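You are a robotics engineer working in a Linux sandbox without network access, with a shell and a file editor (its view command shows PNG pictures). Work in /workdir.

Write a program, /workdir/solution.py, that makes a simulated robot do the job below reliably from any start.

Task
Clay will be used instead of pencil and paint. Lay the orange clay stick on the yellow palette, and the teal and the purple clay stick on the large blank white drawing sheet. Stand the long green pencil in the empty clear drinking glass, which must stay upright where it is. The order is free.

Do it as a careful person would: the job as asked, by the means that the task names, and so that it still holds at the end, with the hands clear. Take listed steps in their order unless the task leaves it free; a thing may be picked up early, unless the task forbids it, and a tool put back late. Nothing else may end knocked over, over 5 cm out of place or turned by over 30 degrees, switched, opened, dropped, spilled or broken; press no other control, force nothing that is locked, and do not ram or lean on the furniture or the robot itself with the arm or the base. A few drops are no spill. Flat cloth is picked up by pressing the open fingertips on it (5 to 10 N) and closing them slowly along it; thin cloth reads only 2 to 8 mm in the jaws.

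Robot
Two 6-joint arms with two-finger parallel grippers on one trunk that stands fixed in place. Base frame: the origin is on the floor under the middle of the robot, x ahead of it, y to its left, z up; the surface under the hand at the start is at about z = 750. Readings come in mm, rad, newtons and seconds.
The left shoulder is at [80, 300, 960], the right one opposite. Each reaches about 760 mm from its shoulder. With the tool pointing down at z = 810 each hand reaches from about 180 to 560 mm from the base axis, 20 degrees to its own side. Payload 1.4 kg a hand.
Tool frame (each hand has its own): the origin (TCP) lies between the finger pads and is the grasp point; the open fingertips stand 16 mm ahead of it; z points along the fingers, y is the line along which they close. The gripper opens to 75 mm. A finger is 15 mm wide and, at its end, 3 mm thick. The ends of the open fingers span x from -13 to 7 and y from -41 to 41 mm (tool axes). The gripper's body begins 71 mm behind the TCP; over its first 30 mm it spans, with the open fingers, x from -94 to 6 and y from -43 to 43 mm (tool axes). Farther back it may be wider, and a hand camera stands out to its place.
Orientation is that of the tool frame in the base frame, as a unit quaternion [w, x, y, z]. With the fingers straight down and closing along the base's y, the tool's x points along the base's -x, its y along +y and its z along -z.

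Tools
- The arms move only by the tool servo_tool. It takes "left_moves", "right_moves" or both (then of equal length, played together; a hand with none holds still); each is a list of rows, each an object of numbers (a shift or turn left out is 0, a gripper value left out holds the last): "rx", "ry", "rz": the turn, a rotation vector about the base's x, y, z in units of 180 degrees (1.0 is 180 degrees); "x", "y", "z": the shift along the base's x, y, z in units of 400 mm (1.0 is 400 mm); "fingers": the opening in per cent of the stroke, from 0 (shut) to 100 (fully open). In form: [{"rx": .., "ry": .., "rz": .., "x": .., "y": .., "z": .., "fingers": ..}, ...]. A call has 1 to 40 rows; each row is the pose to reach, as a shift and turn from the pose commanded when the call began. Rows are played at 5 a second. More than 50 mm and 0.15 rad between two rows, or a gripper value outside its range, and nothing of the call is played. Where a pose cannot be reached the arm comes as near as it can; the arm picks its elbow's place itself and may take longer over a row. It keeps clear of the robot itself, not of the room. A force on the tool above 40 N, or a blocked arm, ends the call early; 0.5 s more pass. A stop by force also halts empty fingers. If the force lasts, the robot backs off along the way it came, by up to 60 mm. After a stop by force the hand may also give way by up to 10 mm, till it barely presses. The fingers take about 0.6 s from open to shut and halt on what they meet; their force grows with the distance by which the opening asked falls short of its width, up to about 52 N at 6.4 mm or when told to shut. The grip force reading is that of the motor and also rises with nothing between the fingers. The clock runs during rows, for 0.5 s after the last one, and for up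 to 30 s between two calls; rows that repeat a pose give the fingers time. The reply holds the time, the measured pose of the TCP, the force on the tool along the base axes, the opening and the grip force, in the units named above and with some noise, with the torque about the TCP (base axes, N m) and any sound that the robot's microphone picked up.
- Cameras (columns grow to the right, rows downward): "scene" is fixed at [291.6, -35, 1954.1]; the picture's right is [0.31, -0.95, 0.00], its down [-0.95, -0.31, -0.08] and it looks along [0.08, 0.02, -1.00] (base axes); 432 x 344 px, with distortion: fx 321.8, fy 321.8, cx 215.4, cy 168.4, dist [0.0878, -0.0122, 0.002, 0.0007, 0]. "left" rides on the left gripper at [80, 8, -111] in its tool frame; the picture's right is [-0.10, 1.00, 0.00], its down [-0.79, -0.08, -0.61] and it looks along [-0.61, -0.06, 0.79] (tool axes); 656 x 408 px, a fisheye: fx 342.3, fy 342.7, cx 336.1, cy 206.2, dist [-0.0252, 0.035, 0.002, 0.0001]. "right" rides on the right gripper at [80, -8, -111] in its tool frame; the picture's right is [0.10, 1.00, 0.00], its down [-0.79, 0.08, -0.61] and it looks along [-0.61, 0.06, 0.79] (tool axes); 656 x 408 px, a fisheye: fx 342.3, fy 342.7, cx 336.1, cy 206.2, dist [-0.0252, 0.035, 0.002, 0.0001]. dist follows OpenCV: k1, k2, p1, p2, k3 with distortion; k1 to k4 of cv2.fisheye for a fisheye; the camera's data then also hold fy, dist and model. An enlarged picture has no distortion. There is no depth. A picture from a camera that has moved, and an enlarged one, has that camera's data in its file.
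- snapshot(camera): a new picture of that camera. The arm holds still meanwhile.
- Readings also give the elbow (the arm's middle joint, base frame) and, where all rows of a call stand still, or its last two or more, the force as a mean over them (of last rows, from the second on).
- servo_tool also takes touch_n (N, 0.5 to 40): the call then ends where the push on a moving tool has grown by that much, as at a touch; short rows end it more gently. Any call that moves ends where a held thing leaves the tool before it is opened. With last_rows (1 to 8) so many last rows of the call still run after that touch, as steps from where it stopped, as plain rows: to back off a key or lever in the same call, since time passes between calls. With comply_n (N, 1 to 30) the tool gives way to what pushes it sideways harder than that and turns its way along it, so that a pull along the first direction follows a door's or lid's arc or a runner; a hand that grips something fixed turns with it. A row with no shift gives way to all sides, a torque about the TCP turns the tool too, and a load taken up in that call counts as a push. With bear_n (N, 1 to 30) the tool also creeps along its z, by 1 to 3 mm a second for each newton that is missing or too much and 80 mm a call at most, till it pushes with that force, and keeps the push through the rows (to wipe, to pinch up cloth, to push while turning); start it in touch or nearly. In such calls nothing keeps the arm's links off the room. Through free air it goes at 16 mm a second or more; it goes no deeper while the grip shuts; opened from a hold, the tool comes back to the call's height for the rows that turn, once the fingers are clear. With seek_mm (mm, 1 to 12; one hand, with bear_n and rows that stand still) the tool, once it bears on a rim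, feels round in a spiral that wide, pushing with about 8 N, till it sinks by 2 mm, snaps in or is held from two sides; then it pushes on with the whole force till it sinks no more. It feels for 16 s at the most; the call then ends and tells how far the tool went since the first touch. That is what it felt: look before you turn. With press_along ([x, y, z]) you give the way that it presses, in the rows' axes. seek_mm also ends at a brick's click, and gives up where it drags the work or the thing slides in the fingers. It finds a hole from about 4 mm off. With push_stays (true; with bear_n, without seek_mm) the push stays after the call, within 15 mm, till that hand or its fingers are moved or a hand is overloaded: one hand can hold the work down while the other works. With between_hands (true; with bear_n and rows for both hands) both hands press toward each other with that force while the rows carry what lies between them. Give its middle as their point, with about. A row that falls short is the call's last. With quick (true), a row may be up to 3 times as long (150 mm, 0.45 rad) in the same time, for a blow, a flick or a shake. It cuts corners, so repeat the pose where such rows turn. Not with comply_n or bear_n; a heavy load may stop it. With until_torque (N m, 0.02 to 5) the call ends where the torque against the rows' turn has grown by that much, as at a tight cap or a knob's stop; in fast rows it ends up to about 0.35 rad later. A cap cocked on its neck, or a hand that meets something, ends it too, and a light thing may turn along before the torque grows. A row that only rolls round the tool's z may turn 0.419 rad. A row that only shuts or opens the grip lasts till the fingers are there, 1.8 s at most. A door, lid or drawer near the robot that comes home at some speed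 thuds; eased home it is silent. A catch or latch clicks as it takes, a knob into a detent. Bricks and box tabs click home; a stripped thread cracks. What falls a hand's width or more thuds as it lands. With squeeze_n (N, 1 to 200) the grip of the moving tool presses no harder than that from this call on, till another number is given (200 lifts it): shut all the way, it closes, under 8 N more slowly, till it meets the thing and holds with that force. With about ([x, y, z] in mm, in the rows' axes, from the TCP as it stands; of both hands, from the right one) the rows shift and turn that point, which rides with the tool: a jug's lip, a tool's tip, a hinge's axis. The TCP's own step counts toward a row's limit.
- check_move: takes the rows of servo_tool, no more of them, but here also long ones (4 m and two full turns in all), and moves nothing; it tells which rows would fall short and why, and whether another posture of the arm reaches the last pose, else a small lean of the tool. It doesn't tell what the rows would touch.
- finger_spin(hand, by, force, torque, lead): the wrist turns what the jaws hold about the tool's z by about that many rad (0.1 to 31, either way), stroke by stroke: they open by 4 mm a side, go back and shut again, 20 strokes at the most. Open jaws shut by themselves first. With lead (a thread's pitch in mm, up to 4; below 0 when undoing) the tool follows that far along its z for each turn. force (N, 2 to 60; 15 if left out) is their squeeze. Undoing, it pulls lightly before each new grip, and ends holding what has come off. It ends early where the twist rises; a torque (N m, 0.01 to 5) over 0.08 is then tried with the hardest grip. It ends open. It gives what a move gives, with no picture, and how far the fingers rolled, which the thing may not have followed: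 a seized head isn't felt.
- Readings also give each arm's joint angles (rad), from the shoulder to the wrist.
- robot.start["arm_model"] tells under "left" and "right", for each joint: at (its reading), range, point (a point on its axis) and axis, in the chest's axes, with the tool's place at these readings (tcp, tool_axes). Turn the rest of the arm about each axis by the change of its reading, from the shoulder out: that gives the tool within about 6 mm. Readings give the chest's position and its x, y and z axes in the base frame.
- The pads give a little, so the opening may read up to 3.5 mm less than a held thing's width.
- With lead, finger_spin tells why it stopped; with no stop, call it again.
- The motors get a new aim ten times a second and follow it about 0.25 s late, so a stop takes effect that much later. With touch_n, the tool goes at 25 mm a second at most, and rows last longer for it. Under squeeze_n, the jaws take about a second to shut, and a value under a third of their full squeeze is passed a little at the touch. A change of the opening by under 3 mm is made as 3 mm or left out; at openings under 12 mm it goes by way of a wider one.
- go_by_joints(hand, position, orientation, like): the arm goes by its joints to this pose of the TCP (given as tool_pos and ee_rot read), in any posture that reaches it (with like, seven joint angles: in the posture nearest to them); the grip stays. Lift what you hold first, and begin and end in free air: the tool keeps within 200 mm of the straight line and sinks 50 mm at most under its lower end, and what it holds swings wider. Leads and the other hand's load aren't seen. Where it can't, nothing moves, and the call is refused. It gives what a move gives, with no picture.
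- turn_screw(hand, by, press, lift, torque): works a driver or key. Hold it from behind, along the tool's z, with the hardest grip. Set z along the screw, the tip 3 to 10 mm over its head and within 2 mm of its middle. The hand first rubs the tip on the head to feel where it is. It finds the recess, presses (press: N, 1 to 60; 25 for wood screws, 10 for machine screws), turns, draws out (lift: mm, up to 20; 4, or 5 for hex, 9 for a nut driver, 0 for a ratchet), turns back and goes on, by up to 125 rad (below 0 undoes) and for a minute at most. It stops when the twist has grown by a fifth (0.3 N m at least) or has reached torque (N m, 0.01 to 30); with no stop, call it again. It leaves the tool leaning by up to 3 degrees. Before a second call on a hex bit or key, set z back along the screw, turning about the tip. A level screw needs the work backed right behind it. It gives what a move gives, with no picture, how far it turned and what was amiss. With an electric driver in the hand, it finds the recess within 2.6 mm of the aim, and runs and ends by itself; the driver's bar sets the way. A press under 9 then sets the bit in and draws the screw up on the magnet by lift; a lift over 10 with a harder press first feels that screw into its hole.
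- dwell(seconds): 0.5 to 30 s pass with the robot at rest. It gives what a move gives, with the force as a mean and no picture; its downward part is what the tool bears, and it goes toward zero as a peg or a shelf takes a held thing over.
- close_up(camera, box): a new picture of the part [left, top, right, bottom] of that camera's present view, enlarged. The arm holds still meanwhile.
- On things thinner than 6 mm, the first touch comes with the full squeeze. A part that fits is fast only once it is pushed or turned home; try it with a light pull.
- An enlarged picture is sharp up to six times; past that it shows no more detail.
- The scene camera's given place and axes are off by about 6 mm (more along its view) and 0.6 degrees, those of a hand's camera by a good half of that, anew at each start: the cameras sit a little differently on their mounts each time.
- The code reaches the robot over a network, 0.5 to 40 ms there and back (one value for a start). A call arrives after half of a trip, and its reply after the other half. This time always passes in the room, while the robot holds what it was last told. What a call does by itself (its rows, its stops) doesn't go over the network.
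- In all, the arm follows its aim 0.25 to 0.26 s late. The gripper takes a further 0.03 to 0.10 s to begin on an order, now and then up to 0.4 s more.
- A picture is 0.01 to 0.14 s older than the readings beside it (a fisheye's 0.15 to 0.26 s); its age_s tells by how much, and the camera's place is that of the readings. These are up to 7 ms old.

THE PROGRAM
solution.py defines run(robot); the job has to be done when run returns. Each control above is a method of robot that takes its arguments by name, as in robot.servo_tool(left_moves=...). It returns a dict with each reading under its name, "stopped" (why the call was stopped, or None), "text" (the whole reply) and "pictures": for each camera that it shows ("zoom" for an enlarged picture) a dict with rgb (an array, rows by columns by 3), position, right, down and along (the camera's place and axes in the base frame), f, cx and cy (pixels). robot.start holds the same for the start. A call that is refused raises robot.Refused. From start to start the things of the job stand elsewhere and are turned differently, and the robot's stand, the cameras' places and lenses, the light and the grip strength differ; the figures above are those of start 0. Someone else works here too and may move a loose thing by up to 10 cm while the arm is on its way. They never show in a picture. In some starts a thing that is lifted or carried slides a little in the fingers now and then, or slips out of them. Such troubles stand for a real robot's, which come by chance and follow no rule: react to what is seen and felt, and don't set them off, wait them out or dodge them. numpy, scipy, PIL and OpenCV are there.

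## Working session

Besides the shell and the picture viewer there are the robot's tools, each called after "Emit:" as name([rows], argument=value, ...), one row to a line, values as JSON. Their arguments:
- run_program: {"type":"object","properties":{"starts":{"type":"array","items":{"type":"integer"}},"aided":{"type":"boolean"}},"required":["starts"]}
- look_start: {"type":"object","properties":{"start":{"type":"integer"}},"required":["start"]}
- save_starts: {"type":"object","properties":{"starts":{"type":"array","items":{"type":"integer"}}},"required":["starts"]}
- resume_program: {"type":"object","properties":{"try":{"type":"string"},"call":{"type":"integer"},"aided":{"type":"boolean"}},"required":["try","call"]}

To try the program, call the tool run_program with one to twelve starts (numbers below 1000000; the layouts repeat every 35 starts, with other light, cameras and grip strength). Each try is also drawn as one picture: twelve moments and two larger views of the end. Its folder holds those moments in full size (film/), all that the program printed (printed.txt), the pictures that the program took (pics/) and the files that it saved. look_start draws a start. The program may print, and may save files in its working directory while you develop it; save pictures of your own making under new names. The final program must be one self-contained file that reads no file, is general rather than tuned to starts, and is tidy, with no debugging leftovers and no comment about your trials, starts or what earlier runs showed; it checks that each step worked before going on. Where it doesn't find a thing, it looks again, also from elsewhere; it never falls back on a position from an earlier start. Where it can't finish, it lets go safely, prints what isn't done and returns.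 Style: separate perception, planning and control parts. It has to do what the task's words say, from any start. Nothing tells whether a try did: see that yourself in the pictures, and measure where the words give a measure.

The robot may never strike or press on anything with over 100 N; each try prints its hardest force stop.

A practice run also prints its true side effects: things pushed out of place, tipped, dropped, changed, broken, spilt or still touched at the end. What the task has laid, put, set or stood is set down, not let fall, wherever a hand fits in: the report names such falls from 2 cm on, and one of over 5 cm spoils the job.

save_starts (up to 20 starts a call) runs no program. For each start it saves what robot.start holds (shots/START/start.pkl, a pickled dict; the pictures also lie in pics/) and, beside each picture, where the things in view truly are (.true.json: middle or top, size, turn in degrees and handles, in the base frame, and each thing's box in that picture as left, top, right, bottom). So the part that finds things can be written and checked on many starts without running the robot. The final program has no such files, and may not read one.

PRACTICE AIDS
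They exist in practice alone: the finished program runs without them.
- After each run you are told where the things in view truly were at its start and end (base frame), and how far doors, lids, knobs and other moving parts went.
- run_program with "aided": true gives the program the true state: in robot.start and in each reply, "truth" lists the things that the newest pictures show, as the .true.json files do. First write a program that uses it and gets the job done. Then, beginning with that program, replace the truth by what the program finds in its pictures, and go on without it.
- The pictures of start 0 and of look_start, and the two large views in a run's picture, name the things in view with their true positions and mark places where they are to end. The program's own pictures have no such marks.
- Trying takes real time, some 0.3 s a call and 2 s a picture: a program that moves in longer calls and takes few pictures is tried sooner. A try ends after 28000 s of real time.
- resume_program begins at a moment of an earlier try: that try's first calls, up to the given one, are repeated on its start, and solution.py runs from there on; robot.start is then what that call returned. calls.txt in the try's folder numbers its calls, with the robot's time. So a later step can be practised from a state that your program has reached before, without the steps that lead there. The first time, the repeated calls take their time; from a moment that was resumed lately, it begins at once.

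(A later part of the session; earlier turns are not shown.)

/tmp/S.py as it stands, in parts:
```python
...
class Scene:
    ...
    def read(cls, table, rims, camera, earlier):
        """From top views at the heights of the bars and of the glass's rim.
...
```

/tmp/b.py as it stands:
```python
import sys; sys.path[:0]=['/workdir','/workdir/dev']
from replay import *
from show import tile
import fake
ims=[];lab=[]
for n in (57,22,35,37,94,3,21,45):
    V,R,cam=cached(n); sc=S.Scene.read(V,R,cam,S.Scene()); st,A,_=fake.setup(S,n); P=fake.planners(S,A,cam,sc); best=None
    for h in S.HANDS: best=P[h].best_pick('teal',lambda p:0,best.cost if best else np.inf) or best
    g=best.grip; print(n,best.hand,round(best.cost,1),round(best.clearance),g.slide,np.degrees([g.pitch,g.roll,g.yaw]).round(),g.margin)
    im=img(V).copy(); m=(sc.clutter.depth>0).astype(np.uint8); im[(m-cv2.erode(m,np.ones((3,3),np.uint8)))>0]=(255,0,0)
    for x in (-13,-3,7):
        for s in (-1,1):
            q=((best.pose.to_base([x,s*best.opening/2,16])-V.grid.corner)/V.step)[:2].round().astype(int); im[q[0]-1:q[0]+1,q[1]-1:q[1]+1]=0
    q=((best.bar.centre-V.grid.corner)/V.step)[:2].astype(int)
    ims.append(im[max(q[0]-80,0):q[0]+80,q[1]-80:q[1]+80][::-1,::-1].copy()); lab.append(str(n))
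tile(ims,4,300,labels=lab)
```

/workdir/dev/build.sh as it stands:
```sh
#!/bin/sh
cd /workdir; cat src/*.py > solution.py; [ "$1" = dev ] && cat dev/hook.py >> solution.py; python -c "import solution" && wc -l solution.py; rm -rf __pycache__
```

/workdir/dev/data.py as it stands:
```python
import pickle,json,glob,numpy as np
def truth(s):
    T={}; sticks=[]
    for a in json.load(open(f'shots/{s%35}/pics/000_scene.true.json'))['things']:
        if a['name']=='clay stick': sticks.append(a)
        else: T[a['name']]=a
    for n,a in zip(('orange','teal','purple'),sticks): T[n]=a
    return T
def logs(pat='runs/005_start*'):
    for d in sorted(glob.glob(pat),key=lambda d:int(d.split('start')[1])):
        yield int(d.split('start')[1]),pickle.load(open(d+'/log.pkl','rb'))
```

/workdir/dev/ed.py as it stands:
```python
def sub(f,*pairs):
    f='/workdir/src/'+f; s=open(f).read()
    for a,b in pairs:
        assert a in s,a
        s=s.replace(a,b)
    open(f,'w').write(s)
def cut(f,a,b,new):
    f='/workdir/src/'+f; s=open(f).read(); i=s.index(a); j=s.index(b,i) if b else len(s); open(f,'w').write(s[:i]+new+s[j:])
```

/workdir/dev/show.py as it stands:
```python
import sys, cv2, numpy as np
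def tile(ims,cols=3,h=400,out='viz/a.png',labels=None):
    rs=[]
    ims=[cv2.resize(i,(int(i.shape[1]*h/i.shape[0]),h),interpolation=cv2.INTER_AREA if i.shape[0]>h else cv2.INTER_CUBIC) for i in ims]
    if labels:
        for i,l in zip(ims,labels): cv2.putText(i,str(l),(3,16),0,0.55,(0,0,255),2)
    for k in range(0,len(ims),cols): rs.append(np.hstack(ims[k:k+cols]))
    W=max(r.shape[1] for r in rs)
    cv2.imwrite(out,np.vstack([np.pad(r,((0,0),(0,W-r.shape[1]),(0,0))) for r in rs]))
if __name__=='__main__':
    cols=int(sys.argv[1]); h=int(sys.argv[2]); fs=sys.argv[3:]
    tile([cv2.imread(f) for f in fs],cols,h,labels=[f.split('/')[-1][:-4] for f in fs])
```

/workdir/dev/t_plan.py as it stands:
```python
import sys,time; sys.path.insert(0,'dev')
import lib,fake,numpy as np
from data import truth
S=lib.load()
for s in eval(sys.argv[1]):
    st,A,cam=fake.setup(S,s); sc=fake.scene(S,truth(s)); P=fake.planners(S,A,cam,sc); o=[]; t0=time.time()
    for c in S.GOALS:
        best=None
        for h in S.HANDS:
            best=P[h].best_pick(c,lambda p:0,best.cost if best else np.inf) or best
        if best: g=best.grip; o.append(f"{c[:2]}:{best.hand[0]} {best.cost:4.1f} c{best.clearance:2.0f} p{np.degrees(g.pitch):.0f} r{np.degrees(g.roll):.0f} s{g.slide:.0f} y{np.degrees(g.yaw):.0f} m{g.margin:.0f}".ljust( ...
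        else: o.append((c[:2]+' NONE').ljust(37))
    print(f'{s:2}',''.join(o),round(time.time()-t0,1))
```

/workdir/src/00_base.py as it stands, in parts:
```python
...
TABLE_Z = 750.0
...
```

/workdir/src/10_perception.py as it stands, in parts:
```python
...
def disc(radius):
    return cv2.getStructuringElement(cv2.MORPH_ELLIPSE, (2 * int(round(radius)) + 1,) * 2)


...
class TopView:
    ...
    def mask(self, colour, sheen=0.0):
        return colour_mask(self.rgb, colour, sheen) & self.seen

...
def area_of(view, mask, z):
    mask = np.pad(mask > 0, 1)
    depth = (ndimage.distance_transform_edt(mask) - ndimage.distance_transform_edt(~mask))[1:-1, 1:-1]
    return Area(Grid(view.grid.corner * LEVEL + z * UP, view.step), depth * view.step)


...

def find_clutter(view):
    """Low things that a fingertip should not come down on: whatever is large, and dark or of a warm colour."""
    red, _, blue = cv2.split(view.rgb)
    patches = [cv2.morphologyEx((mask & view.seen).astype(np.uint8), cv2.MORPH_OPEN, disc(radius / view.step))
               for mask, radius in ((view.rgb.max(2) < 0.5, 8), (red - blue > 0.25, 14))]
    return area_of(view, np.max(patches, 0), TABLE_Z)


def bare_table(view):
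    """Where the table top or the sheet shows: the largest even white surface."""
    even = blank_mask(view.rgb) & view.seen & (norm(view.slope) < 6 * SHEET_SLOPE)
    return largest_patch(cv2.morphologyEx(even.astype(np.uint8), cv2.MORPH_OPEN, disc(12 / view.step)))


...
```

View /workdir/viz/a.png

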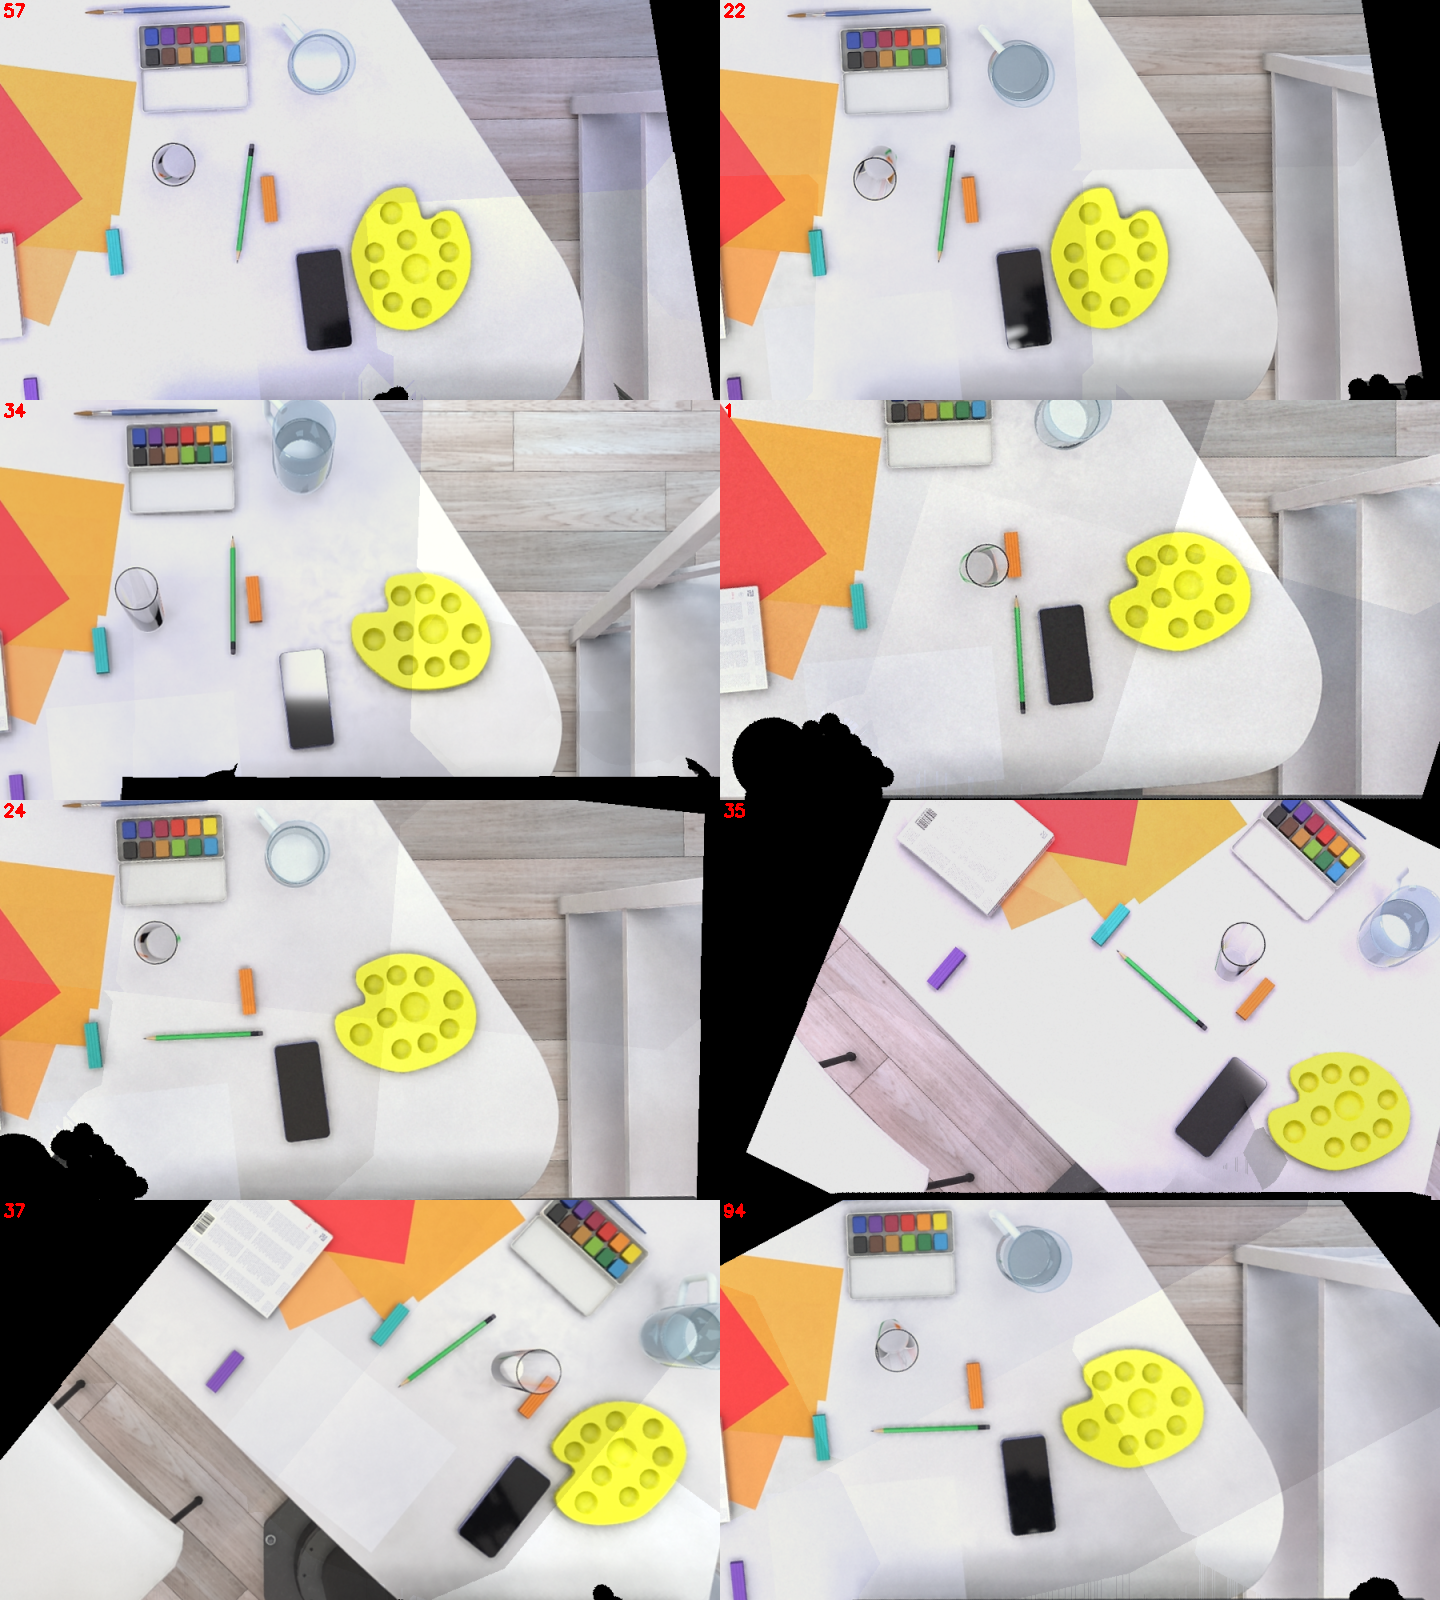

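```bash
cd /workdir && sed -i "s/st,A,_=fake.setup/sc=sc.with_areas(sheet=fake.scene(S,__import__('data').truth(n)).areas['sheet']); st,A,_=fake.setup/" /tmp/b.py && python /tmp/b.py
```

```text
57 left 2.4 55 -15.0 [0. 0. 0.] 13.0
22 left 2.4 54 -15.0 [0. 0. 0.] 13.0Traceback (most recent call last):
  File "/tmp/b.py", line 7, in <module>
    V,R,cam=cached(n); sc=S.Scene.read(V,R,cam,S.Scene()); sc=sc.with_areas(sheet=fake.scene(S,__import__('data').truth(n)).areas['sheet']); st,A,_=fake.setup(S,n); P=fake.planners(S,A,cam,sc); best=None
                                                                                  ~~~~~~~~~~^^^^^^^^^^^^^^^^^^^^^^^^^^^^^^^
  File "/workdir/dev/fake.py", line 14, in scene
    c=np.array(T['paper sheet']['own_corners']); e=[c[1]-c[0],c[3]-c[0]]; e.sort(key=np.linalg.norm)
               ~^^^^^^^^^^^^^^^
KeyError: 'paper sheet'
```

```bash
cd /workdir && python - <<'E'
import sys; sys.path.insert(0,'dev')
from data import *
print([ (s) for s in range(35) if 'paper sheet' not in truth(s)])
print(list(truth(0)))
s=open('/workdir/dev/fake.py').read()
s=s.replace("c=np.array(T['paper sheet']['own_corners'])","c=np.array(T.get('paper sheet',{'own_corners':[[0,0,750],[1,0,750],[1,1,750],[0,1,750]]})['own_corners'])")
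open('/workdir/dev/fake.py','w').write(s)
E
python /tmp/b.py
```

```text
[0, 2, 3, 4, 5, 6, 7, 8, 9, 10, 11, 12, 13, 14, 15, 16, 17, 18, 19, 20, 21, 23, 25, 26, 27, 28, 29, 30, 31, 32, 33]
['paint palette', 'drawing sheet', 'pencil', 'water glass', 'mobile phone', 'phone power button', 'water jug', 'phone volume button', 'paint box', 'modelling clay box', 'pale paper sheet', 'clay box flap', 'art brush', 'orange', 'teal', 'purple']
57 left 2.4 55 -15.0 [0. 0. 0.] 13.0
22 left 2.4 54 -15.0 [0. 0. 0.] 13.0
35 left 3.6 83 -20.0 [32.  0.  0.] 13.0
37 left 3.0 83 -20.0 [32.  0.  0.] 13.0
94 left 2.7 72 -15.0 [0. 0. 0.] 13.0
3 left 3.3 75 -20.0 [32.  0.  0.] 13.0
21 left 3.3 71 -20.0 [32.  0.  0.] 13.0
45 left 3.2 75 -15.0 [32.  0. 14.] 13.0
```

View /workdir/viz/a.png

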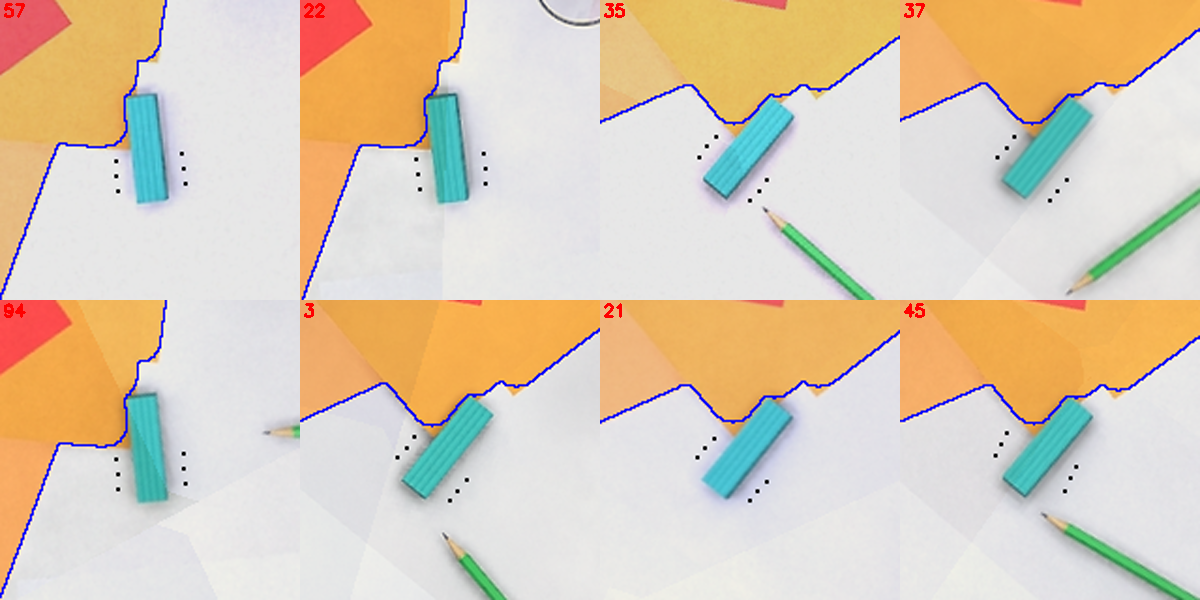

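```bash
cd /workdir && python - <<'E'
import sys; sys.path.insert(0,'dev')
from ed import *
cut('10_perception.py','def find_clutter','def bare_table','''def wide_parts(mask, radius):
    """The parts of the mask that a disc of so many cells fits into, with their corners."""
    opened = cv2.morphologyEx(mask.astype(np.uint8), cv2.MORPH_OPEN, disc(radius))
    return mask & (cv2.dilate(opened, disc(0.7 * radius)) > 0)


def find_clutter(view):
    """Low things that a fingertip should not come down on: whatever is large, and dark or of a warm colour."""
    dark, warm = view.rgb.max(2) < 0.5, view.rgb[..., 0] - view.rgb[..., 2] > 0.25
    clutter = wide_parts(dark & view.seen, 8 / view.step) | wide_parts(warm & view.seen, 14 / view.step)
    return area_of(view, clutter, TABLE_Z)


''')
E
dev/build.sh dev; python /tmp/b.py; python dev/t_plan.py "range(35)"
```

```text
1803 solution.py
57 left 2.9 58 -20.0 [0. 0. 0.] 13.0
22 left 2.9 57 -20.0 [0. 0. 0.] 13.0
35 left 3.6 83 -20.0 [32.  0.  0.] 13.0
37 left 3.4 83 -20.0 [32.  0.  0.] 13.0
94 left 3.1 75 -20.0 [0. 0. 0.] 13.0
3 left 3.6 75 -20.0 [32.  0.  0.] 13.0
21 left 3.5 82 -20.0 [40.  0.  0.] 13.0
45 left 3.9 77 -20.0 [32.  0. 14.] 13.0
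 0 or:r 15.2 c24 p-24 r0 s24 y0 m9      te:l  1.4 c74 p32 r0 s0 y0 m13       pu:l  0.5 c86 p12 r0 s0 y0 m13       gr:r 13.2 c25 p40 r0 s-62 y0 m9       6.7
 1 or:l 29.0 c 6 p40 r13 s-20 y0 m6     te:l  0.7 c95 p0 r0 s0 y0 m13        pu:l  0.7 c70 p-12 r0 s0 y0 m13      gr:l 19.9 c16 p12 r0 s-62 y0 m13      6.1
 2 or:r 19.3 c17 p-24 r0 s24 y0 m9      te:l  1.4 c75 p32 r0 s0 y0 m13       pu:l  0.5 c86 p12 r0 s0 y0 m13       gr:r  5.4 c46 p-12 r-7 s62 y0 m13     5.5
 3 or:r  2.1 c70 p22 r0 s0 y0 m13       te:l  1.4 c64 p32 r0 s0 y0 m13       pu:l  0.5 c86 p12 r0 s0 y0 m13       gr:l  5.7 c84 p0 r7 s62 y0 m13        7.3
 4 or:r  5.0 c38 p22 r7 s0 y0 m13       te:l  2.2 c70 p40 r0 s8 y0 m13       pu:l  0.5 c86 p12 r0 s0 y0 m13       gr:l  5.7 c62 p0 r7 s62 y0 m13        7.6
 5 or:r  5.1 c40 p-24 r0 s15 y-14 m13   te:l  1.6 c78 p32 r0 s-8 y0 m13      pu:l  0.5 c86 p12 r0 s0 y0 m13       gr:r 12.5 c34 p40 r-7 s-62 y0 m9      6.2
 6 or:r  7.8 c36 p-24 r0 s24 y-14 m9    te:l  2.1 c78 p32 r0 s-8 y0 m13      pu:l  0.5 c86 p12 r0 s0 y0 m13       gr:r 20.0 c16 p40 r-7 s-62 y0 m9      6.2
 7 or:r  2.0 c53 p12 r0 s0 y0 m13       te:l  1.4 c54 p32 r0 s0 y0 m13       pu:l  0.5 c86 p12 r0 s0 y0 m13       gr:r 13.9 c72 p40 r0 s-62 y0 m13      7.2
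 8 or:r  7.5 c37 p-24 r0 s24 y-14 m13   te:l  1.4 c81 p32 r0 s0 y0 m13       pu:l  0.4 c92 p0 r0 s0 y0 m13        gr:l  6.3 c77 p0 r-7 s62 y0 m13       8.3
 9 or:r  2.7 c43 p22 r0 s0 y0 m13       te:l  1.9 c59 p40 r0 s0 y0 m13       pu:l  0.5 c70 p12 r0 s0 y0 m13       gr:l  7.4 c56 p0 r7 s62 y0 m13        6.2
10 or:r  4.8 c40 p-24 r0 s15 y-14 m13   te:l  1.9 c78 p40 r0 s0 y0 m13       pu:l  0.5 c70 p12 r0 s0 y0 m13       gr:r  8.4 c46 p22 r0 s-62 y0 m13      6.3
11 or:r  3.2 c40 p22 r0 s0 y0 m13       te:l  1.4 c62 p32 r0 s0 y0 m13       pu:l  0.5 c86 p12 r0 s0 y0 m13       gr:l  6.4 c65 p-12 r7 s62 y0 m13      7.0
12 or:r  3.8 c40 p40 r0 s-8 y0 m13      te:l  1.4 c81 p32 r0 s0 y0 m13       pu:l  0.4 c92 p0 r0 s0 y0 m13        gr:r  5.0 c72 p0 r0 s62 y0 m13        8.9
13 or:r  1.9 c53 p12 r0 s0 y0 m13       te:l  1.9 c73 p40 r0 s0 y0 m13       pu:l  0.5 c70 p12 r0 s0 y0 m13       gr:l  9.4 c65 p-12 r7 s62 y0 m13      6.2
14 or:r  1.8 c53 p12 r0 s0 y0 m13       te:l  2.1 c50 p40 r0 s-8 y0 m13      pu:l  0.5 c86 p12 r0 s0 y0 m13       gr:r  0.9 c75 p-12 r0 s62 y0 m13      7.6
15 or:r  3.3 c45 p40 r0 s0 y0 m13       te:l  1.4 c75 p32 r0 s0 y0 m13       pu:l  0.5 c86 p12 r0 s0 y0 m13       gr:l  5.3 c76 p0 r7 s62 y0 m13        7.2
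16 or:r  2.0 c53 p12 r0 s0 y0 m13       te:l  3.3 c41 p40 r0 s-15 y0 m13     pu:l  0.5 c86 p12 r0 s0 y0 m13       gr:l  5.9 c53 p0 r-7 s62 y0 m13       7.8
17 or:r  4.3 c47 p-24 r0 s15 y-14 m13   te:l  1.9 c78 p40 r0 s0 y0 m13       pu:l  0.5 c70 p12 r0 s0 y0 m13       gr:r  9.1 c77 p32 r0 s-62 y0 m13      5.5
18 or:r  8.4 c41 p12 r7 s0 y0 m6        te:l  1.4 c62 p32 r0 s0 y0 m13       pu:l  0.5 c86 p12 r0 s0 y0 m13       gr:r 11.5 c35 p-24 r0 s62 y0 m6       6.4
19 or:r  2.1 c53 p12 r0 s0 y0 m13       te:l  4.2 c42 p40 r0 s-15 y-14 m13   pu:l  0.5 c95 p12 r0 s0 y0 m13       gr:r  7.6 c85 p32 r0 s-62 y0 m13      6.3
20 or:r  2.4 c49 p22 r0 s0 y0 m13       te:l  1.9 c68 p40 r0 s0 y0 m13       pu:l  0.5 c70 p12 r0 s0 y0 m13       gr:l 12.9 c75 p-24 r-7 s62 y0 m13     5.9
21 or:r 23.9 c12 p-12 r0 s8 y-28 m9     te:l  1.9 c78 p40 r0 s0 y0 m13       pu:l  0.5 c70 p12 r0 s0 y0 m13       gr:r  1.6 c71 p-12 r0 s62 y0 m13      5.9
22 or:l  2.8 c53 p12 r0 s0 y0 m9        te:l  1.3 c57 p12 r0 s0 y0 m13       pu:l  0.7 c101 p-12 r0 s0 y0 m13     gr:l  3.7 c66 p32 r0 s-62 y0 m13      8.8
23 or:r  5.9 c40 p12 r7 s0 y0 m9        te:l  1.4 c62 p32 r0 s0 y0 m13       pu:l  0.5 c86 p12 r0 s0 y0 m13       gr:r  9.9 c28 p40 r0 s-62 y0 m13      6.5
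24 or:l  2.2 c48 p22 r0 s0 y0 m13       te:l  1.0 c65 p0 r0 s0 y0 m13        pu:l  0.7 c100 p-12 r0 s0 y0 m13     gr:l  1.7 c72 p-12 r0 s62 y0 m13      9.4
25 or:r  6.8 c44 p-24 r0 s20 y0 m13     te:l  1.9 c78 p40 r0 s0 y0 m13       pu:l  0.5 c70 p12 r0 s0 y0 m13       gr:l  6.1 c82 p0 r7 s62 y0 m13        6.7
26 or:r  6.4 c38 p-24 r0 s20 y-14 m13   te:l  1.9 c78 p40 r0 s0 y0 m13       pu:l  0.5 c70 p12 r0 s0 y0 m13       gr:r 19.1 c29 p40 r-7 s-62 y0 m9      5.2
27 or:r  4.2 c39 p-24 r0 s8 y-14 m13    te:l  1.4 c75 p32 r0 s0 y0 m13       pu:l  0.5 c86 p12 r0 s0 y0 m13       gr:r  6.6 c97 p32 r0 s-62 y0 m13      6.3
28 or:r  2.6 c43 p32 r0 s0 y0 m13       te:l  1.9 c78 p40 r0 s0 y0 m13       pu:l  0.5 c70 p12 r0 s0 y0 m13       gr:l  7.0 c68 p-12 r-7 s62 y0 m13     6.0
29 or:r 10.8 c29 p0 r7 s8 y-14 m9       te:l  1.4 c72 p32 r0 s0 y0 m13       pu:l  0.4 c92 p0 r0 s0 y0 m13        gr:r  7.4 c35 p40 r0 s-62 y0 m13      8.0
30 or:r  4.7 c41 p-24 r0 s15 y-14 m13   te:l  1.4 c81 p32 r0 s0 y0 m13       pu:l  0.4 c92 p0 r0 s0 y0 m13        gr:r  3.9 c77 p0 r0 s62 y0 m13        8.6
31 or:r  9.7 c28 p40 r7 s-8 y0 m9       te:l  1.4 c70 p32 r0 s0 y0 m13       pu:l  0.4 c92 p0 r0 s0 y0 m13        gr:l 11.8 c32 p0 r7 s62 y0 m13        7.7
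32 or:r  2.3 c48 p12 r0 s0 y0 m13       te:l  1.7 c48 p32 r0 s-8 y0 m13      pu:l  0.5 c86 p12 r0 s0 y0 m13       gr:r  4.1 c88 p-24 r0 s62 y0 m13      7.4
33 or:r  5.6 c37 p-24 r0 s15 y-14 m13   te:l  1.4 c74 p32 r0 s0 y0 m13       pu:l  0.5 c86 p12 r0 s0 y0 m13       gr:l  7.2 c65 p-24 r0 s62 y0 m13      6.7
34 or:l  3.6 c61 p12 r0 s-8 y0 m9       te:l  8.3 c32 p40 r0 s-24 y-14 m13   pu:l  0.7 c101 p-12 r0 s0 y0 m13     gr:l  2.3 c55 p32 r0 s-62 y0 m13      8.4
```

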